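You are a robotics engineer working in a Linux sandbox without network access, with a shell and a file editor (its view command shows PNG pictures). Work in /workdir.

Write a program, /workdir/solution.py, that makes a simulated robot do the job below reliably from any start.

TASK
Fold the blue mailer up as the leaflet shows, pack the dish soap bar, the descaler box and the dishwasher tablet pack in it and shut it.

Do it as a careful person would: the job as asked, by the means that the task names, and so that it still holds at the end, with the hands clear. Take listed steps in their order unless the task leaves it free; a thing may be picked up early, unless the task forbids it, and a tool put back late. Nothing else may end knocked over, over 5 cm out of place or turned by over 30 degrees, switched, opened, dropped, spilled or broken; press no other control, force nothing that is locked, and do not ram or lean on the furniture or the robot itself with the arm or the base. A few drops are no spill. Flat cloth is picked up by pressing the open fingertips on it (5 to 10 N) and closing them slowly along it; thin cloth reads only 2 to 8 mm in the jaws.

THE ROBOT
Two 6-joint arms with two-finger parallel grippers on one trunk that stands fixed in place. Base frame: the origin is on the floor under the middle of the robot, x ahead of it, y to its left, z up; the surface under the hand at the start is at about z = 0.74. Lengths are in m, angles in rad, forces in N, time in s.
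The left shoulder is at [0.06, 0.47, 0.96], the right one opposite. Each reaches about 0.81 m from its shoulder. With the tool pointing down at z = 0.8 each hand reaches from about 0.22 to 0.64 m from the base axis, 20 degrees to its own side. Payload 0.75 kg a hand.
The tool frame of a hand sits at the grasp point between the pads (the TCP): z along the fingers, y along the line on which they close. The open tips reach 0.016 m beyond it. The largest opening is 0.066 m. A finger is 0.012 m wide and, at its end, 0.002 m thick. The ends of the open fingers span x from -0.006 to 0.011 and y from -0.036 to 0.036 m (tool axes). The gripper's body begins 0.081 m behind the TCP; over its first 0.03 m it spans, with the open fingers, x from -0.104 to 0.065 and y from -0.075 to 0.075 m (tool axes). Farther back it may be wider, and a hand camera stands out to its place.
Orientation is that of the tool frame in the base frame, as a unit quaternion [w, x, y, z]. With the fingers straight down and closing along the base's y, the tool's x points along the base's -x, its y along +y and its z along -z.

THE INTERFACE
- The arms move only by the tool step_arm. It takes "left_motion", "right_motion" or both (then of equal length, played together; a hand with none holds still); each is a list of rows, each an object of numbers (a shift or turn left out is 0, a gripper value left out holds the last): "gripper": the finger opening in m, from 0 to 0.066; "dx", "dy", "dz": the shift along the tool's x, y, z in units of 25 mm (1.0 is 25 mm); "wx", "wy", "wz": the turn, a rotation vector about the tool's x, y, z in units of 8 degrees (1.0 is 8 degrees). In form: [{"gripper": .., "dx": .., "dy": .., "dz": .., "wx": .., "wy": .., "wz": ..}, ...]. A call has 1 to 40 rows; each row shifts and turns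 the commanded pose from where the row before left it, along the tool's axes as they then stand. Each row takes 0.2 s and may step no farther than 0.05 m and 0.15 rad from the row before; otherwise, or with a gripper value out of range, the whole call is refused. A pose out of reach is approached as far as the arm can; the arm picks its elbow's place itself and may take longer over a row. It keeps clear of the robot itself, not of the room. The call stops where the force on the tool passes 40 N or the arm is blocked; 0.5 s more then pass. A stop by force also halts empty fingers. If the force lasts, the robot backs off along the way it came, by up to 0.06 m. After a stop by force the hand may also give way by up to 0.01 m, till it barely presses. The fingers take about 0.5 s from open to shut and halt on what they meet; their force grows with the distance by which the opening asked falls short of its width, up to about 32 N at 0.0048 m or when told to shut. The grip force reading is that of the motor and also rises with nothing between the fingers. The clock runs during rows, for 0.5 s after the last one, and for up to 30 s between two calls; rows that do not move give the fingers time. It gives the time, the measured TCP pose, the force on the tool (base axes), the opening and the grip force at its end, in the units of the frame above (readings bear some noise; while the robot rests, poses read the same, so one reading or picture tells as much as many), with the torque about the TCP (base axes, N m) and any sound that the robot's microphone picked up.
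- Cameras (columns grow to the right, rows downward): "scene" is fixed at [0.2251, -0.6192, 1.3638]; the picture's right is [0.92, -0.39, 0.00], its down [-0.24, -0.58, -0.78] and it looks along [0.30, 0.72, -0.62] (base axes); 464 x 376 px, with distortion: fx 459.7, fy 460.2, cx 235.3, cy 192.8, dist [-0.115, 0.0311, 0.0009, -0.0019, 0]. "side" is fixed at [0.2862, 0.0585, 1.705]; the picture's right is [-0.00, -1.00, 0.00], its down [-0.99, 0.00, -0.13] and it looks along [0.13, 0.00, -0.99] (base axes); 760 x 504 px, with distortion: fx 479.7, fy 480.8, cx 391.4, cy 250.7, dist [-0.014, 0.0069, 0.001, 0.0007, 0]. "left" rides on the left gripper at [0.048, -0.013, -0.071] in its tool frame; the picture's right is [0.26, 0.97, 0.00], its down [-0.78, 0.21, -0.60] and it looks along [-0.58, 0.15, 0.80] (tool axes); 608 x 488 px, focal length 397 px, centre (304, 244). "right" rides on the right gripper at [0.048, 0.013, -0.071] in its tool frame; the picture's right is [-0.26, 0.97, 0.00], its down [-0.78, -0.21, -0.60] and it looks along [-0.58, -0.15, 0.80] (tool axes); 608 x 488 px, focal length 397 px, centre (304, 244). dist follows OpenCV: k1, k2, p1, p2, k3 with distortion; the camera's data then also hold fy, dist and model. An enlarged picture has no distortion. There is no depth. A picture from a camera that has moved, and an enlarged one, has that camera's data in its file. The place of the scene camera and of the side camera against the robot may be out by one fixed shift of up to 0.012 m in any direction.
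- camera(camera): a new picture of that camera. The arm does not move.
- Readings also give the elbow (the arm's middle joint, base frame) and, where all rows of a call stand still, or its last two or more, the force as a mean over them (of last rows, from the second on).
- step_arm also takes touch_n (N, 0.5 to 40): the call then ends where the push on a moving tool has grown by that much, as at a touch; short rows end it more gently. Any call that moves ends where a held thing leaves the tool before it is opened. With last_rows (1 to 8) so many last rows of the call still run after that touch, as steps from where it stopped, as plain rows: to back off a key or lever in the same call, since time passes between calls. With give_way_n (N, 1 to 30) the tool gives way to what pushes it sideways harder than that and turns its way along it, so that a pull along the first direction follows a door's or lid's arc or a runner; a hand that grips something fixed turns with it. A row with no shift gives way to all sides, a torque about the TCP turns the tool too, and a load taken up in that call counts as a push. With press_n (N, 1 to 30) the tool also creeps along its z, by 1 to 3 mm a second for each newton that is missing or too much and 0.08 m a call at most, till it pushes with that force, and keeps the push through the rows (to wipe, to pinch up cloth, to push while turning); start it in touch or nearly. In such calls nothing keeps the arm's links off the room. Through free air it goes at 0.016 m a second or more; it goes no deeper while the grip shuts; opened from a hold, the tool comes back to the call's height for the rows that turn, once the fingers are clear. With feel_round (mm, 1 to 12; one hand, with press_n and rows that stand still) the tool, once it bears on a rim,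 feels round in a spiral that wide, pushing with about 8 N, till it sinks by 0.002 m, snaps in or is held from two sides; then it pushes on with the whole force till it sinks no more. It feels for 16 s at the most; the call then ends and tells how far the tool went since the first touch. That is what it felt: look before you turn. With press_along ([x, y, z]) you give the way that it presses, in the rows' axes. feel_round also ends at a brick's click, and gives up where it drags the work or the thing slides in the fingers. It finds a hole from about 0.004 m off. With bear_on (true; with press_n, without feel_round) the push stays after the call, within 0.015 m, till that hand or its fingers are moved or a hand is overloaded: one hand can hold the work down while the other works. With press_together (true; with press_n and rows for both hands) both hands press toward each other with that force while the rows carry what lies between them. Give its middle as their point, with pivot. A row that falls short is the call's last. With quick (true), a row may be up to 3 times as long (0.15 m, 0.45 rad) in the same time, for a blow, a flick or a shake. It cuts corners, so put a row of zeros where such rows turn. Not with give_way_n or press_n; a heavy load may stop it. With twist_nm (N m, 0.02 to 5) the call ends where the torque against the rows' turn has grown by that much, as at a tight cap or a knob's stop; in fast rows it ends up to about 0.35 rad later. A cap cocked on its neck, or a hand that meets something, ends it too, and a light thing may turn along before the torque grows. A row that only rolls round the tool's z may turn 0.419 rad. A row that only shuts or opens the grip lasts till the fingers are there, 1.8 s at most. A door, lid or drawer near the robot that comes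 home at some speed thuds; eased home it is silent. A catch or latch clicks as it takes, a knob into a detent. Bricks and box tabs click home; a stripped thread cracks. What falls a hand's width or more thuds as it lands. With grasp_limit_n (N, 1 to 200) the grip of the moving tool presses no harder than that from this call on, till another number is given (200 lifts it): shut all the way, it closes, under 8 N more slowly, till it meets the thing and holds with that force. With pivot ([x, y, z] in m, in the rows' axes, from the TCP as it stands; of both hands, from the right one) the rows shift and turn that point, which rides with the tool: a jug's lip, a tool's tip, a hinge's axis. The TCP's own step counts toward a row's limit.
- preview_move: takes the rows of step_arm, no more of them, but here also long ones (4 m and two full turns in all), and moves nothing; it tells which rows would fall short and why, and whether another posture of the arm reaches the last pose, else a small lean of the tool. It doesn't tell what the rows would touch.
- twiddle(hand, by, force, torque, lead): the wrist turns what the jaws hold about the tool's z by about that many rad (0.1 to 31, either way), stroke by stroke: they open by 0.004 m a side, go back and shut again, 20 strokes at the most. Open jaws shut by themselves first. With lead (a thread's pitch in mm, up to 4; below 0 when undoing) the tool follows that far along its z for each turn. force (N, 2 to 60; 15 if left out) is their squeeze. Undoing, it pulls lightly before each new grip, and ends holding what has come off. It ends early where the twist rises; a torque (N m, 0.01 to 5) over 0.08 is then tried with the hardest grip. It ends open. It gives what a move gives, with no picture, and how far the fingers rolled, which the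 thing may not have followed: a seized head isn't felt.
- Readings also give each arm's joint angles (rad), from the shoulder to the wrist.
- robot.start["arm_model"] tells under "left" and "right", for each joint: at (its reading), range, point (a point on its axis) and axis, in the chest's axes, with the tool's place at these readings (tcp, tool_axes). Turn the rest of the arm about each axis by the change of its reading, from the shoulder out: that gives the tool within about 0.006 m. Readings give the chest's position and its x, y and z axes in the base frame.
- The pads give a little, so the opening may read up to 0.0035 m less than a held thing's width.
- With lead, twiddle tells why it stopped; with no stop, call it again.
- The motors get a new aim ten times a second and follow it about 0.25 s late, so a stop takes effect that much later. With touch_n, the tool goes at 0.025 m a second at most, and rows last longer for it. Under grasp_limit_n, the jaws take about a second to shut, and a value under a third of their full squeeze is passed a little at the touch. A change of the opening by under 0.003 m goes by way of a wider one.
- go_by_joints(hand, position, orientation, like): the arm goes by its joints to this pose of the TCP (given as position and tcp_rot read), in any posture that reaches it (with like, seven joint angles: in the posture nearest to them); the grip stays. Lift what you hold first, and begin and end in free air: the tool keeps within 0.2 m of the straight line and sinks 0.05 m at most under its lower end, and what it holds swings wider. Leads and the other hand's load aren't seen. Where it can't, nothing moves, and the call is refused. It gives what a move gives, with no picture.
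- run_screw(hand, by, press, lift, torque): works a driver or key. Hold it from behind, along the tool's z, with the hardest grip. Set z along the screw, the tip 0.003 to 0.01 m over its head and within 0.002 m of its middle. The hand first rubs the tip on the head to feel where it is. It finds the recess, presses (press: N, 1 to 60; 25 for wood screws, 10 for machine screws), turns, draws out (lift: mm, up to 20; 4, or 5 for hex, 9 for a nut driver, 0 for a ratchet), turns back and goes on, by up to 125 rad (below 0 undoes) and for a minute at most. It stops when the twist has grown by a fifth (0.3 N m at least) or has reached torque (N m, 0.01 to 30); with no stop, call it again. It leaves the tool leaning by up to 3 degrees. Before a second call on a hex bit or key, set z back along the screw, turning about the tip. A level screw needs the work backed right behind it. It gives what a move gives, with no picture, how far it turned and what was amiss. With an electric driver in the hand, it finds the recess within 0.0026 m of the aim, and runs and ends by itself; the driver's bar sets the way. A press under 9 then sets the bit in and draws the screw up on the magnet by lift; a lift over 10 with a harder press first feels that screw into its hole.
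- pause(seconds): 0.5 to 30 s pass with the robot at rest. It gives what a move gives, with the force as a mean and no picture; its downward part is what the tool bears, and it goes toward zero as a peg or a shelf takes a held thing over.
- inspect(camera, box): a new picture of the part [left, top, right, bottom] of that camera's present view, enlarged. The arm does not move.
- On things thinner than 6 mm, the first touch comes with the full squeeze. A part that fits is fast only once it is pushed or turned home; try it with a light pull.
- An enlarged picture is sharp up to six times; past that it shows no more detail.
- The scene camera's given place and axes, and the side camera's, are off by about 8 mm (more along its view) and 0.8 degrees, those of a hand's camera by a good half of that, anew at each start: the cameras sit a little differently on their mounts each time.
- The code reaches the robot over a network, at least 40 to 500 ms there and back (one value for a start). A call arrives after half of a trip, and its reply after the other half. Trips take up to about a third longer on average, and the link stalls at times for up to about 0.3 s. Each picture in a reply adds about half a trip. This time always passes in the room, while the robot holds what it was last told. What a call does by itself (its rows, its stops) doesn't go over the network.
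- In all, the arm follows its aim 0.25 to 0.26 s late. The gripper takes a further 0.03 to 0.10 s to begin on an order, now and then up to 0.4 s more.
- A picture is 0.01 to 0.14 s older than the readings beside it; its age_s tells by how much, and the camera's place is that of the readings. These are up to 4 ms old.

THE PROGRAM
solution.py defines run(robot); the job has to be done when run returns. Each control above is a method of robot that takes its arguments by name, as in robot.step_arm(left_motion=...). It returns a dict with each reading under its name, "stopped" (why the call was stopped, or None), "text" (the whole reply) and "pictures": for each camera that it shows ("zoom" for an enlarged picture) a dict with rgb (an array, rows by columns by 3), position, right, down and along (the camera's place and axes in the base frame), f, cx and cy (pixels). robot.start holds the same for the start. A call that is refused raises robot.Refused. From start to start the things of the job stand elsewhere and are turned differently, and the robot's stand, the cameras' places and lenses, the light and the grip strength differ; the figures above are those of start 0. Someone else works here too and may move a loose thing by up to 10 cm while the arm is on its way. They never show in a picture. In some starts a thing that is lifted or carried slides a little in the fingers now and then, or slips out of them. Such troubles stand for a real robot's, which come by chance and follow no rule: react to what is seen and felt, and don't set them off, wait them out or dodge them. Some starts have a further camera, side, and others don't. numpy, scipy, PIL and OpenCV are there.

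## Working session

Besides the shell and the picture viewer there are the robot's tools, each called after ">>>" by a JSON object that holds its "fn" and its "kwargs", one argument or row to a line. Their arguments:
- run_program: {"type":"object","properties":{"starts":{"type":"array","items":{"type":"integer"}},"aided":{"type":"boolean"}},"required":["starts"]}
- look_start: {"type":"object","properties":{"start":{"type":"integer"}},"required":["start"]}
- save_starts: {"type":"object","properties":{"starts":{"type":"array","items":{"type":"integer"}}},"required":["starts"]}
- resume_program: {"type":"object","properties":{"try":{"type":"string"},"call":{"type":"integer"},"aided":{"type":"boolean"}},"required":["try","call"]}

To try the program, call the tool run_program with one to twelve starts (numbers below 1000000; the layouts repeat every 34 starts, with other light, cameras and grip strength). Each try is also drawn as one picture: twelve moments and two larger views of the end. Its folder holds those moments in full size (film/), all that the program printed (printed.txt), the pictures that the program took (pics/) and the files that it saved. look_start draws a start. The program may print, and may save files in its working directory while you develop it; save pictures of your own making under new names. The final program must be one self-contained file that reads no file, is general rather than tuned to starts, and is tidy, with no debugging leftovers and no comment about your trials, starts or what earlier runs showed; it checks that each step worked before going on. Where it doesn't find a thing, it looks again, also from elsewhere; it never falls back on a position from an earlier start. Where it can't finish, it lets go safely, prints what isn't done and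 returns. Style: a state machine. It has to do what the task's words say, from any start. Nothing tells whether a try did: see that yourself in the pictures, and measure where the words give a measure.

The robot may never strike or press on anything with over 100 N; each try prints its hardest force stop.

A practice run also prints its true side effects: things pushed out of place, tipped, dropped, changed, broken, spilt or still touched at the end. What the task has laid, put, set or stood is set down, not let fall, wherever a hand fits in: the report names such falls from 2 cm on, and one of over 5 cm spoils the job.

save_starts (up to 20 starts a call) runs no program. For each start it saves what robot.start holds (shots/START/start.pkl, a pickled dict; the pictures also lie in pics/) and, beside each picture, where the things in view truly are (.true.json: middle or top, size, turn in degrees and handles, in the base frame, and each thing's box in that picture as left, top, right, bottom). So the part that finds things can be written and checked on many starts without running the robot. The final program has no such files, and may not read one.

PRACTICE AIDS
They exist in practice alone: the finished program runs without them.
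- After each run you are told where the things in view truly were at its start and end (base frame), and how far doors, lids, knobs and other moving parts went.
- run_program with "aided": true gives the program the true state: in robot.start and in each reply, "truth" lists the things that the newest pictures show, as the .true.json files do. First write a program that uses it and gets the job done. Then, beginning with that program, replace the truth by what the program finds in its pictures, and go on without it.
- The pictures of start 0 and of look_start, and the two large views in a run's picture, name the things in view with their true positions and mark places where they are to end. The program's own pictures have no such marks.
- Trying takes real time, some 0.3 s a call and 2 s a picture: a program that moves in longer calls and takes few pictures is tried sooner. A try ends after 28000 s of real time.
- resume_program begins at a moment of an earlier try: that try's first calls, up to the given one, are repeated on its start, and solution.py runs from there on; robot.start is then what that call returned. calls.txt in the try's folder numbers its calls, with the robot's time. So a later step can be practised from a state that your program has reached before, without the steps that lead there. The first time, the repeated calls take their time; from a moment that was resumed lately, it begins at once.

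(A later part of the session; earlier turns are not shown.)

```bash
cd /workdir; cat dev/final/75_poses.py dev/final/80_worker.py
```

```text
# ---------------------------------------------------------------- poses of a hand, in the mailer's frame

PACKING_LEAN = 15
OVER_ITEM = shift(x=30, z=-95)


def fingertips(point, direction, across, offset=0):
    """The tool pose that puts the shut fingertips, or the tip of one open finger at an offset, at a point."""
    axes = axes_from(direction, np.asarray(across, float))
    return pose(axes, point - axes @ (FINGERTIP + offset * Y))


def from_side(side, point, dip, housing=BACK, veer=0, roll=0, offset=0):
    """A hand that points inward and down; a positive offset names its lower finger, a negative one the upper."""
    direction = [sin(veer) * cos(dip), -side * cos(veer) * cos(dip), -sin(dip)]
    axes = axes_from(direction, -housing * np.array([cos(veer), side * sin(veer), 0]))
    return fingertips(point, direction, axes @ [cos(roll), side * sin(roll), 0], side * housing * offset)


def pressing(side, x, out, z, lean):
    """An open hand that leans outward, with both fingertips on a level face."""
    return fingertips([x, side * out, z + 5 * sin(lean)], [0, -side * sin(lean), -cos(lean)], side * Y)


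def behind_wall(end, angle, radius, gap, y):
    """A point outside an end wall that stands at an angle."""
    return np.array([end * (HALF_DEPTH + radius * cos(angle) + gap * sin(angle)), y,
                     CARD / 2 + radius * sin(angle) - gap * cos(angle)])


def prying(end, out, z, x=72):
    """The open right hand, with its lower fingertip beside the ear of an end wall."""
    return from_side(RIGHT, [end * x, -out, z], 33, offset=OPEN / 2)


def on_end_wall(end):
    return pressing(LEFT, end * 74, 25, CARD, 28)


def under_wall(end, angle, out):
    return prying(end, out, 0.5 + 50 * sin(angle), HALF_DEPTH + 50 * cos(angle) + 4 * sin(angle))


def behind_lid(angle, radius=155, out=52, dip=None):
    """The shut right hand behind the back wall and the lid, which stand at an angle."""
    point = behind_wall(BACK, angle, radius, np.interp(angle, [20, 90, 150], [14, 9, 5]), -out)
    return from_side(RIGHT, point, dip or np.interp(angle, [15, 50, 100, 150], [41, 18, 18, 28]))


def against_wall(end, angle):
    """The shut right hand on the outside of an end wall."""
    if end == BACK:
        return behind_lid(angle, 53, 35, np.interp(angle, [134, 155], [42, 66]))
    lean = np.interp(angle, [50, 150], [2, 24])
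    return fingertips(behind_wall(FRONT, angle, 54, 2 + 4 * sin(angle), 22), [sin(lean), 0, -cos(lean)], X)


def on_front_wall(side, angle):
    """A pinch on the front wall from above and from the side."""
    up = np.array([-cos(angle), 0, sin(angle)])
    radius, out = (32, 42) if side == LEFT else (45, 33)
    return fingertips(behind_wall(FRONT, angle, radius, 0, side * out), -cos(42) * up - side * sin(42) * Y, side * Y)


def behind_ear(side, end, angle):
    """A shut hand just outside an ear that is folded by an angle."""
    wall = 85 if end == BACK else 87
    inward = np.array([-end * sin(wall), 0, cos(wall)])
    root = behind_wall(end, wall, np.interp(angle, [0, 90], [11, 28]) if end == BACK else 24, 0, side * EAR_CREASE)
    point = root + (32 * cos(angle) + 4 * sin(angle)) * side * Y + (32 * sin(angle) - 4 * cos(angle)) * inward
    dip, veer, roll = (31, -12, 20) if end == BACK else (35, 8, 0)
    return from_side(side, point, np.interp(angle, [0, 90], [38, dip]), BACK, np.interp(angle, [-30, 70], [veer, 10]), roll)


def way_to_ear(side, end):
    return [shift(x * end, out * side, z) @ behind_ear(side, end, -45) for x, out, z in ((26, 55, 30), (26, 20, 0), (24, 0, 0), (0, 0, 0))]


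def on_flap(outer, top, inner, radius):
    """How far out and up a point on the outside of the inner wall lies, with the side flap's creases at these angles."""
    angle = outer + top + inner
    return np.array([HALF_WIDTH + WALL * cos(outer) + WALL_TOP * cos(outer + top) + radius * cos(angle) + 2 * sin(angle),
                     CARD / 2 + WALL * sin(outer) + WALL_TOP * sin(outer + top) + radius * sin(angle) - 2 * cos(angle)])


def at_flap(side, place, dip, offset, x=-6):
    """A hand that works on a side flap, with a fingertip at place (out, up); it leans away from the lid."""
    point = np.array([x, side * place[0], place[1]])
    T = from_side(side, point, dip, FRONT, offset=offset)
    return turn(T[:3, 1], 13, point) @ T


def tilted(side, share):
    """The mailer tipped over its far edge, so that a side flap leaves the table."""
    return turn(X, side * share * (12 if side == RIGHT else 20), [0, 217 if side == RIGHT else -84.7, 0])


def under_flap(side, angle, tilt=0, out=0, up=0, radius=None):
    """An open hand with its lower finger under a side flap."""
    u, z = on_flap(angle, 0, 0, (radius or np.interp(angle, [15, 55], [98, 114])) - WALL - WALL_TOP)
    _, y, z = apply(tilted(side, tilt), [0, side * (u + out), z + up])
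    return at_flap(side, (side * y, z), 33, OPEN / 2)


def rolling_in(side):
    """The inner finger's way on a raised side flap, till the outer wall stands and the inner one hangs inside."""
    return [at_flap(side, on_flap(*creases), dip, -OPEN / 2) for *creases, dip in (
        (36, 24, 2, 44, 68), (50, 28, 8, 45, 68), (65, 32, 11, 44, 68), (80, 35, 13, 44, 68), (93, 36, 13, 44, 68),
        (93, 50, 14, 44, 69), (92, 64, 14, 44, 71), (92, 78, 14, 44, 74), (91, 92, 14, 46, 78), (90, 95, 18, 49, 81),
        (90, 95, 25, 53, 84))]


def across_side_wall(side, z, out=75, opening=10):
    return at_flap(side, (out, z), 90, -opening / 2)


def beside_lid(x, out):
    return from_side(RIGHT, [x, -out, 160], 25, FRONT, roll=15, offset=OPEN / 2)


def across_item(lean=PACKING_LEAN):
    """A grasp across a thing from above, in the thing's frame. Only with the packing lean does the hand fit into the box."""
    return fingertips([0, 0, 5], [sin(lean), 0, -cos(lean)], X)


def on_tuck(side, tuck=0, back=89):
    """A pinch on the tuck flap from the side, with the lid upright."""
    grip = fingertips([TUCK_CREASE + 28, side * 36, 0], [-cos(76), -side * sin(76), 0], [sin(76), -side * cos(76), 0])
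    return panel_poses({"back": back, "tuck": tuck})["tuck"] @ grip


def behind_wing(side, angle):
    """A shut hand just outside a wing of the upright lid."""
    touch = np.clip(angle / 15, 0, 1)
    point = [46.6 - 38 * sin(angle) + (6 - 9 * touch) * cos(angle),
             side * (WING_CREASE + 38 * cos(angle) + (3 - 4 * touch) * sin(angle)), 114]
    return from_side(side, point, 15, FRONT, np.interp(angle, [0, 120], [-10, 16]), 10)


def way_to_wing(side):
    return shift(20, 45 * side, 10) @ behind_wing(side, -20)


def astride(x, z, opening, pitch=0, y=-8, lean=16):
    """The right hand from above, open along x, with its rear fingertip at x and z."""
    direction = turn(Y, -pitch)[:3, :3] @ [0, sin(lean), -cos(lean)]
    middle = np.array([x, y, z]) - opening / 2 * np.array([cos(pitch), 0, sin(pitch)]) - 5 * sin(lean) * direction
    return fingertips(middle, direction, -Y)


def astride_tuck(slope, tuck, radius, pitch, back=85, opening=43):
    """The front fingertip on the tuck flap and the rear one on the lid, which has come down by slope from upright."""
    T = panel_poses({"back": back, "lid": slope + 90 - back, "tuck": tuck})["tuck"]
    x, _, z = apply(T, [TUCK_CREASE + radius, 0, -CARD / 2])
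    return astride(x + opening * cos(pitch), z + opening * sin(pitch), opening, pitch)


def on_lid(lid, back, opening=OPEN, pitch=0, radius=58):
    x, _, z = apply(panel_poses({"back": back, "lid": lid})["lid"], [HALF_DEPTH + WALL + radius, 0, -CARD / 2])
    return astride(x, z, opening, pitch)


ON_BASE = pressing(LEFT, 6, 5, CARD, 28)
ON_LEFT_FLAP = pressing(LEFT, 0, 138, CARD, 38)
ON_RIM = shift(y=-5 * cos(58)) @ pressing(LEFT, -13, 80, 66, 58)


def stage_poses():
    """For each stage of the work, the poses (side, pose, opening) at which the hands need the most room."""
    lifting = [(LEFT, ON_BASE, OPEN)]
    for end in ENDS:
        lifting += [(LEFT, on_end_wall(end), 30)]
        lifting += [(RIGHT, T, OPEN) for T in (prying(end, 133, 5), prying(end, 105, 3), under_wall(end, 2, 75),
                                               under_wall(end, 80, 74), under_wall(end, 17, 150))]
    standing = [(LEFT, ON_BASE, OPEN), (LEFT, ON_LEFT_FLAP, OPEN)] + [(RIGHT, T, 0) for T in (
        behind_lid(16, out=160), behind_lid(16), behind_lid(35), behind_lid(55), behind_lid(130), behind_lid(55, 66, 160, 42),
        against_wall(BACK, 134), against_wall(BACK, 157), against_wall(FRONT, 25), against_wall(FRONT, 155))]
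    stages = {"lifting": lifting, "standing": standing}
    closing = [(RIGHT, on_front_wall(RIGHT, 87), 0), (LEFT, on_tuck(LEFT, 82), 0), (LEFT, ON_RIM, 40),
               (RIGHT, astride(58, 159, OPEN), OPEN), (RIGHT, astride_tuck(69, 104, 32, 33), 43)]
    for side in (RIGHT, LEFT):
        ears = [T for end in ENDS for T in way_to_ear(side, end) + [behind_ear(side, end, a) for a in (-15, 15, 45, 90, 142)]]
        flap = [under_flap(side, 0, 1, 75, 25), under_flap(side, 0, 1, 58, -32), at_flap(side, (200, 130), 33, OPEN / 2),
                at_flap(side, (192, 98), 68, -OPEN / 2), *rolling_in(side)[:6], across_side_wall(side, 12)]
        stages[SIDES[side]] = ([(-side, tilted(side, share) @ on_front_wall(-side, 87), 0) for share in (0, 1)]
                               + [(side, T, 0) for T in ears] + [(side, T, OPEN) for T in flap])
        closing += [(side, on_tuck(side) @ shift(z=-back), 50) for back in (0, 100)]
        closing += [(side, T, 0) for T in (way_to_wing(side), behind_wing(side, 30), behind_wing(side, 170))]
        closing += [(side, shift(z=z) @ across_item(), 50) for z in (3, 95)]
    stages["right"] += [(RIGHT, beside_lid(x, out), OPEN) for x, out in ((105, 135), (24, 52))]
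    stages["right"] += [(LEFT, ON_LEFT_FLAP, OPEN)]
    stages["left"] += [(LEFT, on_front_wall(LEFT, 87), 0)]
    return stages | {"closing": closing}


STAGES = stage_poses()


def viewpoint(arm, direction, housing, target, distance):
    """A pose whose camera sees target from a distance, clear of the fingers; directions are (ahead, inward, up)."""
    mirror = np.array([1, -arm.side, 1])
    axes = axes_from(mirror * direction, -mirror * housing)
    eye = target - distance * axes @ arm.camera[:3, :3] @ unit([0, -0.15, 1])
    return pose(axes, eye - axes @ arm.camera[:3, 3])


# ---------------------------------------------------------------- working on the mailer

class Worker:
    """Moves the hands round the mailer without touching anything, holds it, and keeps track of it."""

    CLEARANCE = 18
    SURVEY = [((0, 0.3, -1), (1, 0.7, 0), (440, 10), 380), ((0, 0.25, -1), (1, 0, 0), (560, 100), 380),
              ((0, 0, -1), (1, 0, 0), (510, 280), 380), ((0, 0.35, -1), (0, -1, 0), (350, 290), 330),
              ((-0.4, 0, -1), (1, 0, 0), (340, 280), 330), ((0, 0.6, -1), (0.3, 1, 0), (350, 40), 380)]
    LOOKS = [[((-0.3, 1, -0.55), (1, 0, 0), (25, 40, 50), 260), ((-0.3, 1, -1), (1, 0, 0), (25, 40, 50), 280)],
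             [((0, 0.45, -1), (1, 0.3, 0), (0, 60, 20), 270), ((0, 0.7, -1), (1, 0, 0), (0, 60, 20), 300)]]

    def __init__(self, robot):
        self.body = Body(robot)
        self.arms = self.body.arms
        self.room, self.mailer, self.items = Room(), None, things_to_pack()
        self.holds = {LEFT: None, RIGHT: None}
        self.doubts = {}

    def surroundings(self, side, without=None):
        points = [self.arms[-side].shape(self.arms[-side].joints)]
        points += [item.points() for item in self.items if item.frame is not None and item is not without]
        return cKDTree(np.vstack(points + ([self.mailer.points()] if self.mailer else [])))

    def clearance(self, side, q, grip, surroundings):
        points = self.arms[side].shape(q, grip)
        nearest = surroundings.query(points, distance_upper_bound=60)[0].min()
        return min(self.room.clearance(points), points[:, 2].min() + 3, nearest)

    def is_free(self, side, T, grip, margin, without=None):
        q = self.arms[side].posture(T)
        return q is not None and q[4] > 0.25 and self.clearance(side, q, grip, self.surroundings(side, without)) > margin

    def rest_pose(self, side):
        return pose(axes_from(np.array([0, -0.2 * side, -1]), -X), [370, side * 330, 270])

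    def route(self, side, target, grip):
        """The shortest joint path to target that keeps clear of everything."""
        arm, around = self.arms[side], self.surroundings(side)

        def near(T):
            poses = shift(z=60) @ T, T @ shift(z=-70), shift(y=80 * side, z=30) @ T, shift(z=130) @ T
            return [[]] + [[q] for q in map(arm.posture, poses) if q is not None]

        ends = [arm.goal, arm.posture(target)]
        if ends[1] is None:
            raise Trouble(f"the {arm.name} arm cannot reach {np.round(target[:3, 3])}")
        slack = [(arm.pose_at(q)[:3, 3], min(self.clearance(side, q, g, around) for g in grips))
                 for q, grips in zip(ends, ([arm.grip, grip], [grip]))]
        legs = {}

        def margin(a, b):
            key = a.tobytes(), b.tobytes()
            if key not in legs:
                margins = []
                for q in np.linspace(a, b, int(np.abs((b - a) * [5, 5, 4, 2, 2, 1]).max() / 0.2) + 3)[1:]:
                    place = arm.pose_at(q)[:3, 3]
                    wanted = min([self.CLEARANCE] + [room - 3 + 0.2 * np.linalg.norm(place - at) for at, room in slack])
                    margins.append(self.clearance(side, q, grip, around) - wanted)
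                legs[key] = min(margins)
            return legs[key]

        routes = [[ends[0], *away, *middle, *toward, ends[1]] for away, middle, toward
                  in itertools.product(near(arm.aim), ([], [arm.posture(self.rest_pose(side))]), near(target))]
        routes.sort(key=lambda path: np.abs(np.diff(path, axis=0) * [3, 3, 3, 1, 1, 1]).max(1).sum() + 0.1 * len(path))
        for tolerance in (0, 5, 10):
            for path in routes:
                if all(margin(a, b) >= -tolerance for a, b in zip(path, path[1:])):
                    return path[1:]
        raise Trouble(f"the {arm.name} hand has no free way to {np.round(target[:3, 3])}")

    def travel(self, side, target, grip):
        arm = self.arms[side]
        self.body.play({side: self.route(side, target, grip)}, {side: grip})
        if not arm.anchored and not self.holds[-side]:
            self.body.anchor(side)
        arm.learn()

    def reach(self, side, T, grip):
        self.travel(side, self.mailer.frame @ T, grip)

    def go(self, side, poses, grip=None, load=None, **how):
        """Move a hand in straight lines through poses in the mailer's frame."""
        frame = self.mailer.frame
        self.body.move({side: [frame @ T for T in poses]}, grips={} if grip is None else {side: grip},
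                       loads={} if load is None else {side: frame[:3, :3] @ load}, **how)

    def aim(self, side):
        return inverse(self.mailer.frame) @ self.arms[side].aim

    def press(self, side, name, T, force, grip=OPEN):
        """Hold the mailer down with the fingertips."""
        self.release(side)
        self.reach(side, shift(z=35) @ T, grip)
        self.go(side, [shift(z=7) @ T])
        self.body.settle(side)
        self.holds[side] = name
        self.go(side, [T], pace=3)
        self.go(side, [T], load=-force * Z)

    def pinch(self, side, name, T, approach, force):
        """Take hold of a panel and bear down on it."""
        self.release(side)
        self.reach(side, approach @ T, 50)
        self.go(side, [T])
        self.body.settle(side)
        self.holds[side] = name
        self.go(side, [T, T], grip=0)
        if not 1 < self.arms[side].opening < 5:
            raise Trouble(f"the {SIDES[side]} hand did not get hold of the {name}")
        self.go(side, [T], load=-force * Z)

    def withdraw(self, side, grip):
        arm = self.arms[side]
        self.body.move({side: [arm.aim] * 2}, grips={side: grip}, loads={side: np.zeros(3)})
        self.holds[side] = None
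        self.body.move({side: [shift(*35 * (Z - arm.aim[:3, 2])) @ arm.aim]})

    def release(self, side):
        if self.holds[side]:
            self.withdraw(side, 50 if self.holds[side] in ("front wall", "tuck flap") else self.arms[side].grip)

    def rest(self):
        """Let go, and take both hands out of the way."""
        for side in (RIGHT, LEFT):
            self.release(side)
            if not is_near(self.arms[side].aim, self.rest_pose(side), 20, 10):
                self.travel(side, self.rest_pose(side), OPEN)

    def survey_views(self, distance=1.0):
        """Pictures of the whole table from high up, by both hands and by the fixed cameras."""
        views = []
        for direction, housing, (x, y), reach in self.SURVEY:
            for side, arm in self.arms.items():
                T = viewpoint(arm, direction, housing, np.array([x, side * y, 0]), reach * distance)
                if self.is_free(side, T, OPEN, self.CLEARANCE):
                    self.travel(side, T, OPEN)
                    views.append(self.body.hand_view(side))
        self.rest()
        return views + [self.body.fixed_view(name) for name in self.body.fixed]

    def look(self, side, choices):
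        """A picture from the first of some viewpoints that the hand can take, in a list; else an empty list."""
        for direction, housing, (x, out, z), distance in choices:
            target = apply(self.mailer.frame, [x, side * out, z])
            T = viewpoint(self.arms[side], direction, housing, target, distance)
            if self.is_free(side, T, OPEN, self.CLEARANCE):
                self.travel(side, T, OPEN)
                return [self.body.hand_view(side)]
        return []

    def fixed_views(self, radius=190):
        return [self.body.fixed_view(name, apply(self.mailer.frame, [20, 0, 50]), radius) for name in self.body.fixed]

    def expect(self, angles, doubt=30):
        """Note the angles that the next moves should leave, and how far from them the creases may be."""
        self.mailer = self.mailer.changed(**angles)
        self.doubts |= dict.fromkeys(angles, doubt)

    def measure(self, *lookers):
        """Look at the mailer, with these free hands too, and bring its pose and its angles up to date."""
        views = [view for side in lookers for choices in self.LOOKS for view in self.look(side, choices)]
        views += [self.body.hand_view(side) for side, arm in self.arms.items() if side not in lookers and arm.grip > 30]
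        self.mailer = self.track(views + self.fixed_views())
        self.doubts = {}
        return self.mailer.angles

    def track(self, views):
        return self.mailer
```

```bash
cd /workdir; sed -n 1,330p dev/final/90_job.py
```

```text
# ---------------------------------------------------------------- the job

class Job(Worker):
    """A state machine. Each state does one step and tells whether it saw it done; if not, the step is tried again."""

    TRIES = 4
    CALIBRATION = [((0, 0.2, -1), (1, 0, 0), (70, 40, 0), 260), ((0, 0.2, -1), (1, 0, 0), (0, 130, 0), 190),
                   ((-0.3, 0.1, -1), (1, 1, 0), (90, 80, 0), 220), ((0, 0.35, -1), (0, 1, 0), (30, 40, 0), 280),
                   ((0, 0, -1), (0, 1, 0), (100, 80, 0), 210), ((0.25, 0.15, -1), (-1, 0, 0), (20, 100, 0), 210),
                   ((0, 1, -2), (-1, 1, 0), (0, 90, 0), 270), ((0, 1, -1.2), (-1, 0, -0.3), (20, 70, 0), 270),
                   ((-0.3, 1, -0.7), (-1, 0, -1), (10, 80, 0), 270), ((0, 1, -0.4), (-1, 0, -1), (10, 70, 0), 280),
                   ((0, 1, -0.75), (0, 0, -1), (30, 110, 0), 260), ((0, 1, -0.5), (1, 0, -1), (60, 80, 0), 250),
                   ((0, 1, -0.65), (1, 0, 0), (10, 60, 0), 290), ((0, 1, -1), (1, 0, 0), (50, 40, 0), 260)]
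    HOLDS = {"standing": (LEFT, "left flap"), "right": (LEFT, "front wall"), "left": (RIGHT, "front wall"),
             "closing": (RIGHT, "front wall")}
    STATES = {
        "survey the table": ("survey",),
        "lay the blank straight": ("place_blank",),
        "calibrate": ("calibrate",),
        "lift the front wall": ("lift_wall", FRONT),
        "lift the back wall": ("lift_wall", BACK),
        "stand the back wall up": ("stand_back_wall",),
        "stand the front wall up": ("stand_front_wall",),
        "fold the right ears in": ("fold_ears", RIGHT),
        "raise the right wall": ("raise_side", RIGHT),
        "lock the right wall": ("lock_side", RIGHT),
        "fold the left ears in": ("fold_ears", LEFT),
        "raise the left wall": ("raise_side", LEFT),
        "lock the left wall": ("lock_side", LEFT),
        "set the box down": ("place_box",),
        "pack the descaler box": ("pack", 0),
        "pack the tablet pack": ("pack", 1),
        "pack the soap bar": ("pack", 2),
        "fold the left wing": ("fold_wing", LEFT),
        "fold the right wing": ("fold_wing", RIGHT),
        "shut the lid": ("shut",)}
    NEXT = dict(zip(STATES, [*STATES, "done"][1:]))

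    def __init__(self, robot):
        super().__init__(robot)
        self.state, self.tries = "survey the table", 0
        self.places, self.pried = {}, set()

    def run(self):
        while self.state != "done":
            if self.step(self.state):
                self.state, self.tries = self.NEXT[self.state], 0
            else:
                self.tries += 1
                if self.tries == self.TRIES:
                    return self.give_up()

    def step(self, state):
        method, *arguments = self.STATES[state]
        try:
            return getattr(self, method)(*arguments)
        except Trouble as trouble:
            print(f"{state}: {trouble}")
            self.recover()
            return False

    def recover(self):
        try:
            for side in SIDES:
                self.withdraw(side, OPEN)
            if self.mailer:
                self.measure(RIGHT)
        except Trouble as trouble:
            print(f"while letting go: {trouble}")

    def give_up(self):
        self.recover()
        states = list(self.STATES)
        print("Not done:", ", ".join(states[states.index(self.state):]))

    # ------------------------------------------------------------ getting ready

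    def survey(self):
        views = self.survey_views(1 - 0.08 * self.tries)
        frame = find_blank(views)
        if frame is None:
            return False
        frame = self.calibrate_on(views, frame, 1)
        if frame is None:
            return False
        self.room.find_edges(views, frame)
        for item in self.items:
            item.frame = item.search(views, self.room, (470, 10), (260, 430))
        if any(item.frame is None for item in self.items):
            return False
        self.mailer = Mailer(frame)
        self.room.find_obstacles(views, np.vstack([self.mailer.points()] + [item.points() for item in self.items]))
        self.choose_places()
        return True

    def choose_places(self):
        for stage, neighbours in (("left", []), ("closing", ["left"]), ("standing", ["left"]), ("lifting", ["standing"]),
                                  ("right", ["standing", "left"])):
            self.places[stage] = self.choose_place(stage, [self.places[name] for name in neighbours])

    def calibrate_on(self, views, frame, least):
        frame, agreeing = calibrate(self.arms, views, frame)
        self.body.fixed_poses |= {view.source: view.pose for view in views if view.joints is None and agreeing[view.source]}
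        self.agreeing = agreeing  # DEV
        return frame if min(agreeing[name] for name in SIDES.values()) >= least else None

    def choose_place(self, stage, preferred):
        """A place for the mailer at which the hands have room for a stage; a preferred one, if that will do."""
        def within_reach(frame):
            for index, (side, T, _) in enumerate(poses):
                if not self.arms[side].is_easy(frame @ T):
                    poses.insert(0, poses.pop(index))
                    return False
            return True

        poses = list(STAGES[stage])
        card = CARD_POINTS if stage in ("lifting", "standing") else CARD_POINTS[np.abs(CARD_POINTS[:, 0]) < 50]
        cloud = np.vstack([apply(T, hand_points(side, grip)) for side, T, grip in poses] + [card])
        cloud = cloud[np.unique(cloud // 14, axis=0, return_index=True)[1]]
        places = grid(np.arange(275, 440, 10), np.arange(-170, 111, 10), np.arange(-30, 31, 10)).reshape(-1, 3)
        costs = np.linalg.norm((places - [365, 10, 0]) * [1, 1, 4], axis=1)
        frames = preferred + [on_table(*place) for place in places[np.argsort(costs)]]
        frames = [frame for frame in frames if self.room.on_table(apply(frame, [[-85, -125, 0], [-85, 125, 0]])).all()]
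        lacking = [min(self.room.clearance(apply(frame, cloud)) - (10 if index < len(preferred) else 15), 0)
                   for index, frame in enumerate(frames)]
        for index in np.argsort(np.negative(lacking), kind="stable"):
            if lacking[index] > -25 and within_reach(frames[index]):
                return frames[index]
        raise Trouble(f"there is no room for the {stage} stage")

    def work_area(self, stages):
        """The part of the table that the mailer and the hands pass over in some stages."""
        card = apply(inverse(self.mailer.frame), self.mailer.points()[::3])
        frames, points = [self.mailer.frame] + [self.places[stage] for stage in stages], []
        for stage, start, place in zip(stages, frames, frames[1:]):
            points += [apply(frame, card) for frame in line(start, place, 10, 0.04)]
            points += [apply(place @ T, hand_points(side, grip)) for side, T, grip in STAGES[stage]]
        points = np.vstack(points)
        return cKDTree(points[points[:, 2] < 28, :2])

    def make_room(self, stage):
        """Put aside the things that would be in the way of a stage; if possible, out of the way of all later ones too."""
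        stages = list(STAGES)[list(STAGES).index(stage):]
        for item in self.items:
            if not item.packed and item.lies_in(self.work_area(stages if stage == "lifting" else [stage])):
                self.put_aside(item, *self.get_over(item), stages)

    def place_blank(self):
        self.bring_to("lifting")
        return self.is_placed("lifting")

    def is_placed(self, stage):
        frame = self.mailer.frame
        return is_near(frame, self.places[stage], 12, 4) and all(
            self.arms[side].posture(frame @ T) is not None for side, T, _ in STAGES[stage])

    def drag(self, stage):
        """Press on the flat parts with the shut fingers of both hands, and draw the mailer to its place for a stage."""
        def way(side):
            spots = [(0, 130), (0, 190), (-25, 170), (25, 170), (0, 90), (-75, 100), (150, 100)]
            for (x, out), lean in itertools.product(spots[:7 if self.mailer.angles["front"] < 10 else 5], (20, 35)):
                poses = [shift(*apply(frame, [x, side * out, 0])) @ pressing(side, 0, 0, CARD, lean) for frame in frames]
                if all(self.arms[side].is_easy(T) and self.room.clearance(apply(T, hand_points(side, 0))) > 8
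                       for T in (shift(z=35) @ poses[0], poses[0], poses[-1])):
                    return poses

        frames = [self.mailer.frame, *line(self.mailer.frame, self.places[stage], 15, 0.06)]
        ways = {side: poses for side in SIDES if (poses := way(side))}
        if not ways:
            raise Trouble("neither hand can draw the mailer to its place")
        self.rest()
        for side, poses in ways.items():
            self.press(side, "card", inverse(frames[0]) @ poses[0], 14, 0)
        self.body.move({side: poses[:1] for side, poses in ways.items()},
                       loads={side: 4 * unit(poses[-1][:3, 3] - poses[0][:3, 3]) - 14 * Z for side, poses in ways.items()})
        self.body.move({side: poses[1:] for side, poses in ways.items()})
        self.mailer, self.doubts["pose"] = self.mailer.changed(frames[-1]), 15
        self.rest()
        self.measure(RIGHT)

    def carry(self, side, stage):
        """Take the mailer to its place for a stage, with the hand that pinches its front wall."""
        self.travel(-side, self.rest_pose(-side), OPEN)
        grip, load = self.aim(side), self.arms[side].load
        self.go(side, [shift(z=4) @ grip], load=0 * Z)
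        self.body.move({side: [frame @ shift(z=4) @ grip for frame in line(self.mailer.frame, self.places[stage], 10, 0.04)]})
        self.mailer, self.doubts["pose"] = self.mailer.changed(self.places[stage]), 10
        self.go(side, [grip], load=load)
        self.measure(-side)

    def bring_to(self, stage):
        """Clear the place for a stage and take the mailer there, as far as that can be done without a new pinch."""
        self.make_room(stage)
        if not self.is_placed(stage):
            for side in SIDES:
                if self.holds[side] == "front wall":
                    self.carry(side, stage)
            if stage in ("lifting", "standing"):
                self.drag(stage)

    def hold(self, stage):
        """Have the mailer at its place for a stage, and held as that stage needs it."""
        side, name = self.HOLDS[stage]
        self.bring_to(stage)
        if self.holds[side] != name:
            self.release(side)
            self.release(-side)
            if name == "front wall":
                self.measure(side)
                self.pinch(side, name, on_front_wall(side, np.clip(self.mailer.angles["front"], 85, 90)), shift(-3, 32 * side, 60), 12)
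            else:
                self.press(side, name, ON_LEFT_FLAP, 20)
            self.measure(-side)
            if name == "front wall":
                self.bring_to(stage)

    def calibrate(self):
        views = self.fixed_views(260)
        for side in SIDES:
            for choice in self.CALIBRATION:
                views += self.look(side, [choice])
            self.travel(side, self.rest_pose(side), OPEN)
        frame = self.calibrate_on(views + self.fixed_views(260), self.mailer.frame, 6)
        if frame is not None:
            self.mailer = Mailer(frame)
        return frame is not None

    # ------------------------------------------------------------ the end walls

    def get_under_ear(self, end):
        """Lift the right ear of an end wall by its edge till it stays ajar, and slide a finger under it."""
        def tip():
            return -apply(inverse(self.mailer.frame) @ self.arms[RIGHT].pose, FINGERTIP - OPEN / 2 * Y)[1]

        finger, name = partial(prying, end), f"right {ENDS[end]} ear"
        self.press(LEFT, "end wall", on_end_wall(end), 20, 30)
        self.reach(RIGHT, finger(EAR_END + 16, 45), OPEN)
        self.go(RIGHT, [finger(EAR_END + 10, 8)])
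        self.body.settle(RIGHT, 2)
        for _ in range(4):
            if name in self.pried:
                self.go(RIGHT, [finger(EAR_END + 7, 3), finger(EAR_END - 9, 2.6)], pace=4, load=1.5 * Y)
                if tip() < EAR_END - 3.5:
                    return
                self.go(RIGHT, [finger(EAR_END + 6, 3)], load=0 * Z)
            self.go(RIGHT, [finger(EAR_END + 6, 4), finger(EAR_END + 4, 1)], pace=3)
            self.go(RIGHT, [finger(EAR_END + 4, 1)], load=-3 * Z)
            self.go(RIGHT, [finger(EAR_END, 1)] * 2, load=9 * Y - 3 * Z)
            self.pried.add(name)
            self.expect({name: 13})
            crease = tip() - 41
            self.go(RIGHT, [finger(crease + 41 * cos(a), 0.8 + 41 * sin(a)) for a in np.linspace(7.6, 38, 5)], load=[0, 4.5, -2.5])
            self.go(RIGHT, [finger(EAR_END + 5, 20), finger(EAR_END + 12, 10), finger(EAR_END + 10, 6)], load=0 * Z)
        raise Trouble(f"no finger got under the {name}")

    def lift_wall(self, end):
        """Slide a finger in under an end wall, by way of its right ear, and heave it up."""
        under = partial(under_wall, end)
        name, peak, rest = ENDS[end], *((62, 30) if end == BACK else (80, 48))
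        self.bring_to("lifting")
        if self.mailer.angles[name] < 10:
            self.get_under_ear(end)
            self.press(LEFT, "base", ON_BASE, 20, 52)
        else:
            self.press(LEFT, "base", ON_BASE, 20, 52)
            self.reach(RIGHT, under(8, 150), OPEN)
            self.go(RIGHT, [under(5, 115)], pace=7)
        self.expect({name: rest})
        self.go(RIGHT, [under(3.5, 101), under(3, 86)], pace=7, load=2 * Y)
        self.go(RIGHT, [under(2, 80), under(2, 76), under(2, 75)], load=5 * Y)
        self.go(RIGHT, [under(4, 75), under(6, 74)], load=3 * (Y + Z))
        self.go(RIGHT, [under(a, 74) for a in range(10, peak + 1, 10)], load=[-3 * end * sin(peak), 0, 3 * cos(peak)])
        self.body.pause(3)
        self.go(RIGHT, [under(a, 74) for a in np.arange(peak - 10, peak / 2 - 15, -10)], load=0 * Z)
        self.go(RIGHT, [under(peak / 2 - 14, 150)])
        return self.measure(RIGHT)[name] > 0.75 * rest

    def overbend(self, end, peak, force):
        """Press an end wall far past upright, so that it springs back to upright."""
        def push(angle):
            angle += 10 * (end == FRONT)
            return np.array([-end * sin(angle), 0, cos(angle)])

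        self.expect({ENDS[end]: 87} | {f"{side} {ENDS[end]} ear": -20 for side in SIDES.values()})
        self.go(RIGHT, [against_wall(end, 138)], load=4 * push(138))
        self.go(RIGHT, [against_wall(end, a) for a in np.linspace(141, peak, 6)], load=force * push(peak))
        self.body.pause(3)
        self.go(RIGHT, [against_wall(end, peak - 11)], load=0 * Z)

    def stand_back_wall(self):
        self.hold("standing")
        start = max(self.mailer.angles["back"] - 13, 14)
        self.reach(RIGHT, behind_lid(start + 10, out=165), 0)
        self.go(RIGHT, [behind_lid(start, out=160), behind_lid(start)])
        self.expect({"back": 122, "lid": 7})
        self.go(RIGHT, [behind_lid(a) for a in [*np.arange(start + 10, 126, 10), 130]], pace=30)
        self.measure()
        self.go(RIGHT, [behind_lid(130 + 4 * s, 155 - 102 * s, 52 - 17 * s, 24 + 18 * s) for s in np.linspace(0, 1, 9)[1:]])
        self.overbend(BACK, 146, 12)
        self.expect({"back": 128, "lid": 2, "left back ear": -6, "right back ear": -4}, 10)
        self.go(RIGHT, [against_wall(BACK, 128)])
        self.measure()
        self.go(RIGHT, [against_wall(BACK, 128)])
        self.overbend(BACK, 158, 22)
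        self.expect({"lid": 1}, 10)
        self.go(RIGHT, [against_wall(BACK, a) for a in (135, 120, 110, 100, 90)]
                + [behind_lid(80, 56, 40, 42), behind_lid(55, 66, 45, 42), behind_lid(55, 66, 160, 42)])
        return self.measure(RIGHT)["back"] > 82

    def stand_front_wall(self):
        on_wall = partial(against_wall, FRONT)
        self.hold("standing")
        start = self.mailer.angles["front"] - 24
        self.reach(RIGHT, shift(z=80) @ on_wall(start), 0)
        self.go(RIGHT, [on_wall(start)])
        self.expect({"front": 128}, 10)
        self.go(RIGHT, [on_wall(a) for a in np.linspace(start + 10, 130, 10)], load=2 * X)
        self.measure()
        self.overbend(FRONT, 154, 20)
        self.go(RIGHT, [on_wall(a) for a in range(135, 60, -10)] + [shift(z=70) @ on_wall(65)], pace=30)
        return self.measure(RIGHT)["front"] > 82

    # ------------------------------------------------------------ the side walls

    def fold_ears(self, side):
        self.hold(SIDES[side])
        ears = {end: f"{SIDES[side]} {ENDS[end]} ear" for end in (FRONT, BACK)}
        for end, name in ears.items():
            if self.mailer.angles[name] < 55:
                approach, *way = way_to_ear(side, end)
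```

```bash
cd /workdir; sed -n 330,620p dev/final/90_job.py; cat dev/aid.py dev/probe.py dev/t.py
```

```text
                approach, *way = way_to_ear(side, end)
                self.reach(side, approach, 0)
                self.go(side, way)
                self.expect({name: 78}, 50)
                self.go(side, [behind_ear(side, end, a) for a in np.linspace(-35, 142, 14)])
                self.body.pause(1)
                self.go(side, [behind_ear(side, end, a) for a in np.linspace(127, 60, 7)]
                        + [shift(0, 60 * side, 30) @ behind_ear(side, end, 60)])
        angles = self.measure(side)
        return min(angles[name] for name in ears.values()) > 55

    def raise_side(self, side):
        """Tilt the mailer, bring a finger under the side flap, and fold the flap up and over."""
        def rolling(angle):
            return at_flap(side, (81.5 - 50 * sin(angle) + 2 * cos(angle), 66 + 50 * cos(angle) + 2 * sin(angle)), 33, OPEN / 2)

        name, under = SIDES[side], partial(under_flap, side)
        self.hold(name)
        grip, frame = self.aim(-side), self.mailer.frame
        self.reach(side, under(0, 1, 75, 25), OPEN)
        self.go(-side, [tilted(side, share) @ grip for share in (0.25, 0.5, 0.75, 1)], load=-1 * Z)
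        self.go(side, [under(0, 1, 58, -32), under(0, 1, 0, -32)])
        self.expect({name + " outer": 42, name + " top": 24, name + " inner": 1})
        shares = np.linspace(1, 0, 9)[1:]
        self.body.move({-side: [frame @ tilted(side, share) @ grip for share in shares],
                        side: [frame @ under(55 - 71 * share, share) for share in shares]}, 100, loads={-side: -12 * Z})
        self.go(side, [under(a, radius=116) for a in np.linspace(60, 88, 5)])
        self.go(side, [rolling(a) for a in np.linspace(10, 70, 5)])
        self.go(side, [rolling(a) for a in np.linspace(55, 10, 4)] + [under(a, radius=116) for a in (80, 70, 60)]
                + [at_flap(side, place, 33, OPEN / 2) for place in ((190, 110), (200, 130))], pace=30)
        if side == RIGHT:
            self.nudge_back_wall()
        return self.measure(side)[name + " outer"] > 30

    def nudge_back_wall(self):
        self.reach(RIGHT, beside_lid(105, 135), OPEN)
        self.expect({"back": 82}, 10)
        self.go(RIGHT, [beside_lid(105, 52)], pace=30)
        self.go(RIGHT, [beside_lid(24, 52)], pace=10)
        self.go(RIGHT, [beside_lid(75, 52), beside_lid(75, 140)], pace=30)

    def lock_side(self, side):
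        """Roll the inner wall down inside, pinch both walls together and push the tab into its slot."""
        def inside(angle):
            top = np.interp(angle, [120, 165], [88, 84])
            return on_flap(90, top, angle - top, 54)

        name, pinching = SIDES[side], partial(across_side_wall, side)
        self.hold(name)
        if self.mailer.angles[name + " outer"] < 30 and not self.raise_side(side):
            return False
        self.reach(side, at_flap(side, (192, 98), 68, -OPEN / 2), OPEN)
        self.body.settle(side)
        self.expect({name + " outer": 90, name + " top": 82, name + " inner": 98}, 50)
        self.go(side, rolling_in(side))
        self.go(side, [at_flap(side, inside(120 + 42 * s), 84 + 6 * s, -(OPEN - 36 * s) / 2) for s in np.linspace(0, 1, 8)[1:]],
                grip=30, gradual=True)
        self.body.clicked = False
        for _ in range(2):
            self.go(side, [pinching(12)] * 2, grip=0, load=0 * Z, grasp_limit_n=200)
            for z, force in ((10, 8), (7, 13)):
                if not self.body.clicked:
                    self.go(side, [pinching(z)] * 2, grip=0, load=-force * Z, grasp_limit_n=10)
            if self.body.clicked:
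                break
            self.go(side, [pinching(12, 73, 16)] * 2, grip=16, load=0 * Z)
        self.body.move({side: [self.arms[side].pose]}, grips={side: 0}, loads={side: -5 * Z}, grasp_limit_n=200)
        self.go(side, [pinching(20)] * 2, grip=45, load=0 * Z)
        self.go(side, [shift(x=-10) @ pinching(100, 78)])
        if self.body.clicked:
            self.expect({f"{name} {end} ear": 90 for end in ENDS.values()}, 1)
        return self.measure(side)[name + " outer"] > 80 and self.body.clicked

    def place_box(self):
        if not self.is_placed("closing"):
            self.hold("closing")
        return self.is_placed("closing")

    # ------------------------------------------------------------ the things to pack

    def can_grasp(self, side, item, T, margin):
        poses = T, T @ OVER_ITEM, T @ shift(z=-40)
        return (all(self.arms[side].is_easy(way) for way in poses[:2])
                and self.room.clearance(apply(T, hand_points(side, OPEN))) > margin
                and all(self.is_free(side, way, OPEN, 2, item) for way in poses))

    def best_grasp(self, item, frame, leans=(PACKING_LEAN, 0, -25, 35), margin=6):
        """The best way (side, the thing's frame, lean) to take a thing that lies at frame, or None."""
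        ways = itertools.product(leans, sorted(SIDES, key=lambda side: -side * frame[1, 3]),
                                 sorted((frame, frame @ turn(Z, 180)), key=lambda way: -way[0, 0]))
        return next(((side, way, lean) for lean, side, way in ways if self.can_grasp(side, item, way @ across_item(lean), margin)), None)

    def beside(self, item):
        return cKDTree(np.vstack([other.points() for other in self.items if other is not item] + [self.mailer.points()]))

    def free_place(self, side, item, lean, stages):
        """The nearest good place for a thing, out of the way for as many of the stages as possible."""
        others = self.beside(item)
        places = grid(np.arange(225, 660, 15), np.arange(-480, self.room.rack + 130, 15), np.arange(-180, 180, 30)).reshape(-1, 3)
        places = places[np.argsort(np.linalg.norm(places[:, :2] - item.frame[:2, 3], axis=1) + 0.2 * np.abs(places[:, 2]))]
        outline = item.points(np.eye(4))[::3]
        for count in range(len(stages), 0, -1):
            area = self.work_area(stages[:count])
            if lean == PACKING_LEAN and not item.lies_in(area):
                return item.frame
            for place in places[area.query(places[:, :2], distance_upper_bound=50)[0] > 38]:
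                frame = on_table(*place)
                points = apply(frame, outline)
                if (self.room.on_table(points, 15).all() and self.room.clearance(points) > 20
                        and area.query(points[:, :2], distance_upper_bound=30)[0].min() > 20
                        and others.query(points, distance_upper_bound=40)[0].min() > 30
                        and self.can_grasp(side, item, frame @ across_item(lean), 14)
                        and self.best_grasp(item, frame, [PACKING_LEAN], 14)):
                    return frame
        raise Trouble(f"there is no free place for the {item.name}")

    def find_again(self, item):
        self.rest()
        frame = item.search(self.survey_views(), self.room, (470, 10), (260, 430))
        if frame is None:
            raise Trouble(f"the {item.name} is not to be seen")
        item.frame = frame

    def sight_item(self, side, item):
        """Look at a thing from where the hand is; tells whether it still lies where it was thought to."""
        view = self.body.hand_view(side)
        frame = item.sight(view, item.frame)
        if frame is None:
            views = [view] + [self.body.fixed_view(name) for name in self.body.fixed]
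            frame = item.search(views, self.room, item.frame[:2, 3], (130, 130))
        if frame is None:
            self.find_again(item)
            return False
        frame = frame @ turn(Z, 180 * (frame[:3, 0] @ item.frame[:3, 0] < 0))
        still, item.frame = is_near(frame, item.frame, 10, 12), frame
        return still

    def draw_in(self, item):
        """Press on a thing that the fingers cannot get round, and draw it to where they can."""
        def touching(heading, lean):
            toward = np.array([cos(heading), sin(heading), 0])
            return fingertips(item.frame[:3, 3] + (item.size[2] + 1) * Z, -sin(lean) * toward - cos(lean) * Z, -toward)

        def choose():
            others = self.beside(item)
            for distance, way in itertools.product(range(40, 161, 20), range(0, 360, 30)):
                move = shift(distance * cos(way), distance * sin(way))
                points = np.vstack([item.points(frame) for frame in line(item.frame, move @ item.frame, 20)])
                if (self.room.on_table(points, 15).all() and self.room.clearance(points) > 8 and others.query(points)[0].min() > 8
                        and self.best_grasp(item, shift(*-0.3 * move[:3, 3]) @ move @ item.frame)
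                        and self.best_grasp(item, move @ item.frame, margin=14)):
                    for side, *slant in itertools.product(SIDES, range(90, 320, 20), (15, 35)):
                        poses = [step @ touching(*slant) for step in (shift(z=70), np.eye(4), move)]
                        if all(self.arms[side].is_easy(T) and self.is_free(side, T, 24, 10, item) for T in poses):
                            return side, slant, move
            raise Trouble(f"the {item.name} cannot be reached")

        side, slant, move = choose()
        self.travel(side, shift(z=70) @ touching(*slant), OPEN)
        if self.sight_item(side, item):
            T = touching(*slant)
            self.body.move({side: [shift(z=8) @ T]}, grips={side: 24})
            self.body.move({side: [T]}, 4, loads={side: -5 * Z})
            self.body.move({side: [move @ T]}, 10)
            self.withdraw(side, 24)
            item.frame = move @ item.frame

    def get_over(self, item):
        """Bring a hand over a thing and see where exactly it lies; gives the hand's side and its lean."""
        for _ in range(4):
            self.rest()
            if grasp := self.best_grasp(item, item.frame):
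                side, item.frame, lean = grasp
                self.travel(side, item.frame @ across_item(lean) @ OVER_ITEM, OPEN)
                if self.sight_item(side, item):
                    return side, lean
            else:
                self.draw_in(item)
        raise Trouble(f"no hand got over the {item.name}")

    def pick_up(self, side, item, lean):
        arm, T = self.arms[side], item.frame @ across_item(lean)
        self.body.move({side: [T @ shift(z=-28)]})
        self.body.settle(side)
        self.body.move({side: [T]}, 10)
        self.body.move({side: [T]}, grips={side: 0})
        if not -4 < arm.opening - item.size[1] < 2.5:
            raise Trouble(f"the {arm.name} hand did not get hold of the {item.name}")
        arm.grip, arm.held, self.holds[side] = item.size[1], item.points(inverse(across_item(lean))), item
        self.body.move({side: [shift(z=35) @ T]})

    def set_down(self, side, item, lean, frame, height):
        arm, T = self.arms[side], frame @ across_item(lean)
        above = shift(z=height) @ T
        approach = shift(*25 * (Z - frame[:3, 0])) @ above
        item.frame = None
        self.body.play({side: self.route(side, approach, arm.grip)})
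        arm.learn()
        self.body.move({side: [above]})
        self.body.settle(side)
        self.body.move({side: [shift(z=3) @ T]}, 10)
        self.body.move({side: [arm.aim] * 2}, grips={side: item.size[1] + 7})
        arm.held, self.holds[side], item.frame = arm.held[:0], None, frame
        self.body.move({side: [above, approach]})

    def put_aside(self, item, side, lean, stages):
        frame = self.free_place(side, item, lean, stages)
        if frame is not item.frame:
            self.pick_up(side, item, lean)
            self.set_down(side, item, lean, frame, 25)
        self.rest()

    def pack(self, index):
        item = self.items[index]
        self.rest()
        self.measure(RIGHT if index == 1 else LEFT)
        side, lean = self.get_over(item)
        if lean != PACKING_LEAN:
            self.put_aside(item, side, lean, ["closing"])
            side, lean = self.get_over(item)
        if lean != PACKING_LEAN:
            return False
        self.pick_up(side, item, lean)
        self.set_down(side, item, lean, self.mailer.frame @ shift(*item.berth), 70)
        self.body.hand_view(side)
        item.packed = True
        return True

    # ------------------------------------------------------------ the lid

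    def hold_tuck(self, side):
        if self.holds[side] != "tuck flap":
            self.release(-side)
            self.measure(side)
            T = on_tuck(side, back=np.clip(self.mailer.angles["back"] + 0.6 * self.mailer.angles["lid"] + 2, 84, 90))
            self.pinch(side, "tuck flap", T, shift(*-100 * T[:3, 2]), 0)
            self.go(side, [on_tuck(side)], load=-7 * Z)
            self.expect({"back": 88, "lid": 1}, 5)
            self.measure(-side)

    def fold_wing(self, side):
        name = SIDES[side] + " wing"
        self.hold_tuck(-side)
        self.reach(side, way_to_wing(side), 0)
        self.go(side, [behind_wing(side, -20)])
        self.expect({name: 99}, 50)
        self.go(side, [behind_wing(side, a) for a in np.linspace(-5, 170, 13)])
        self.body.pause(3)
        self.go(side, [behind_wing(side, a) for a in np.linspace(155, 70, 7)] + [shift(y=80 * side) @ behind_wing(side, 70)])
        return self.measure(side)[name] > 88

    def shut(self):
        """Fold the tuck flap, lead it in behind the front wall and press the lid down."""
        self.hold_tuck(LEFT)
        self.expect({"tuck": 82}, 10)
        self.go(LEFT, [on_tuck(LEFT, a) for a in np.linspace(8, 82, 10)])
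        self.measure(RIGHT)
        self.reach(RIGHT, astride(58, 172, OPEN, y=-120, lean=30), OPEN)
        self.go(RIGHT, [astride(58, 172, OPEN), astride(58, 159, OPEN)])
        self.holds[RIGHT] = "lid"
        self.go(LEFT, [self.aim(LEFT)] * 2, grip=16, load=0 * Z)
        self.holds[LEFT] = None
        self.go(LEFT, [self.aim(LEFT) @ shift(z=-110)])
        self.measure(LEFT)
        self.press(LEFT, "rim", ON_RIM, 14, 40)
        self.expect({"lid": 91, "tuck": 88, "back": 89}, 50)
        self.go(RIGHT, [astride(58, 146, OPEN), astride(55, 137, 58)], grip=58, gradual=True, pace=5, load=-3 * Z)
        self.go(RIGHT, [astride_tuck(14, 108, 42, 12, 84)], grip=43, gradual=True, pace=4)
        for stage in ((30, 107, 41, 22), (45, 107, 39, 28), (57, 107, 36, 31), (69, 104, 32, 33)):
            self.go(RIGHT, [astride_tuck(*stage)], pace=5)
        self.go(RIGHT, [on_lid(75, 85, 47, 10, 56)], grip=47)
        self.go(RIGHT, [on_lid(75, 85, radius=56)], grip=OPEN, gradual=True, pace=3)
        self.go(RIGHT, [on_lid(*angles) for angles in ((79, 86), (83, 87), (87, 88), (89, 89), (90, 90))], load=-12 * Z)
        self.body.pause(3)
        self.go(RIGHT, [shift(z=2) @ on_lid(90, 90)], load=0 * Z)
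        self.go(RIGHT, [shift(z=25) @ on_lid(90, 90)], pace=5)
        self.rest()
        angles = self.measure(RIGHT)
        self.rest()
        return angles["back"] + angles["lid"] > 172


def run(robot):
    Job(robot).run()
# truth instead of the tracker; logs what the tracker would get
def true_state(truth):
    A={}; M=None
    for t in truth or []:
        n=t["name"]
        if n=="blue mailer": M=on_table(t["centre"][0]*1000,t["centre"][1]*1000,t["yaw"]+90); A["tilt"]=t["tilt"]
        elif n.startswith("blue mailer ") and "now" in t:
            A[n[12:].replace("wall top","top").replace(" wall","").replace("lid wing","wing").replace(" flap","")]=t["now"]
    return M,A
def gather(views):
    M=None; A={}
    for v in views:
        m,a=true_state(v.entry["truth"]); A|=a; M=m if m is not None else M
    return M,A
def short(A): return " ".join("%s%.0f"%("".join(w[0] if len(k.split())>1 else w[:2] for w in k.split()),v) for k,v in sorted(A.items()) if abs(v)>2.5)
_cal=Job.calibrate_on
def _calibrate_on(s,views,frame,least):
    f=_cal(s,views,frame,least); M,_=gather(views)
    if f is not None and M is not None: s.B=f@inverse(M); print("  cal",list(s.agreeing.values()),fmt(place_of(f)),"true",fmt(place_of(M)))
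    LOG.append(dict(kind="cal",frame=f,true=M,poses=[v.pose for v in views],calls=[v.entry["call"] for v in views],arms={k:(a.offsets,a.base,a.camera) for k,a in s.arms.items()},fixed=dict(s.body.fixed_poses)))
    return f
Job.calibrate_on=_calibrate_on
_track=Worker.track
USE_TRUTH=True
def _aided(s,views):
    M,A=gather(views); tilt=A.pop("tilt",0)
    LOG.append(dict(kind="track",where=where(),state=s.state,calls=[v.entry["call"] for v in views],frame=s.mailer.frame,angles=dict(s.mailer.angles),doubts=dict(s.doubts),true=(M,A,tilt),B=getattr(s,"B",None),
        arms={k:dict(pose=a.pose,opening=a.opening,points=np.float32(a.shape(a.joints,a.opening))) for k,a in s.arms.items()},holds={k:str(h) for k,h in s.holds.items()},items=[(i.frame,i.packed) for i in s.items]))
    m=s.mailer.changed(s.mailer.frame if M is None else s.B@M,**A) if USE_TRUTH else _track(s,views)
    LOG[-1]["result"]=(m.frame,dict(m.angles)); s.last_true=(M,A,tilt)
    return m
Worker.track=_aided
_ls=Job.step
def _step2(s,state):
    ok=_ls(s,state)
    if getattr(s,"last_true",None) and s.last_true[0] is not None: M,A,t=s.last_true; print("    ","ok" if ok else "FAILED",fmt(place_of(M)),"t%d"%t if t else "",short(A)); s.last_true=None
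    return ok
Job.step=_step2
# after each move in some states: truth, the hands' errors and forces
PROBE=(); PROBE_IN=()
_play=Body.play
def _probed(b,paths,*a,**k):
    r=_play(b,paths,*a,**k); j=JOB[0]; w=where()
    if j.state in PROBE and "look" not in [f.name for f in _tb.extract_stack()] and (not PROBE_IN or any(n in w for n in PROBE_IN)):
        last=b.robot.last; M,A=gather(j.fixed_views()); t=A.pop("tilt",0); F=j.mailer.frame; out=[]
        for sd in paths:
            arm=b.arms[sd]; tip=lambda T:apply(inverse(F)@T,FINGERTIP); e=difference(arm.aim,arm.pose)
            out.append("%s tip %s err %s rot %s F %s"%(arm.name[0],fmt(tip(arm.pose)),fmt(tip(arm.pose)-tip(arm.aim))," ".join("%.1f"%v for v in np.degrees(e[3:])),fmt(last[arm.name+"_force"])))
        print(b.robot.n,w.split("/")[-1],"|"," ".join(out),"|",None if M is None else fmt(place_of(inverse(F)@j.B@M)),"t%d"%t,short({k:v for k,v in A.items() if k in SHOW}),file=open("probe.txt","a"))
    return r
Body.play=_probed
SHOW=("back","front","lid")
PROBE=("stand the back wall up","stand the front wall up"); PROBE_IN=("overbend",); Job.TRIES=2
```

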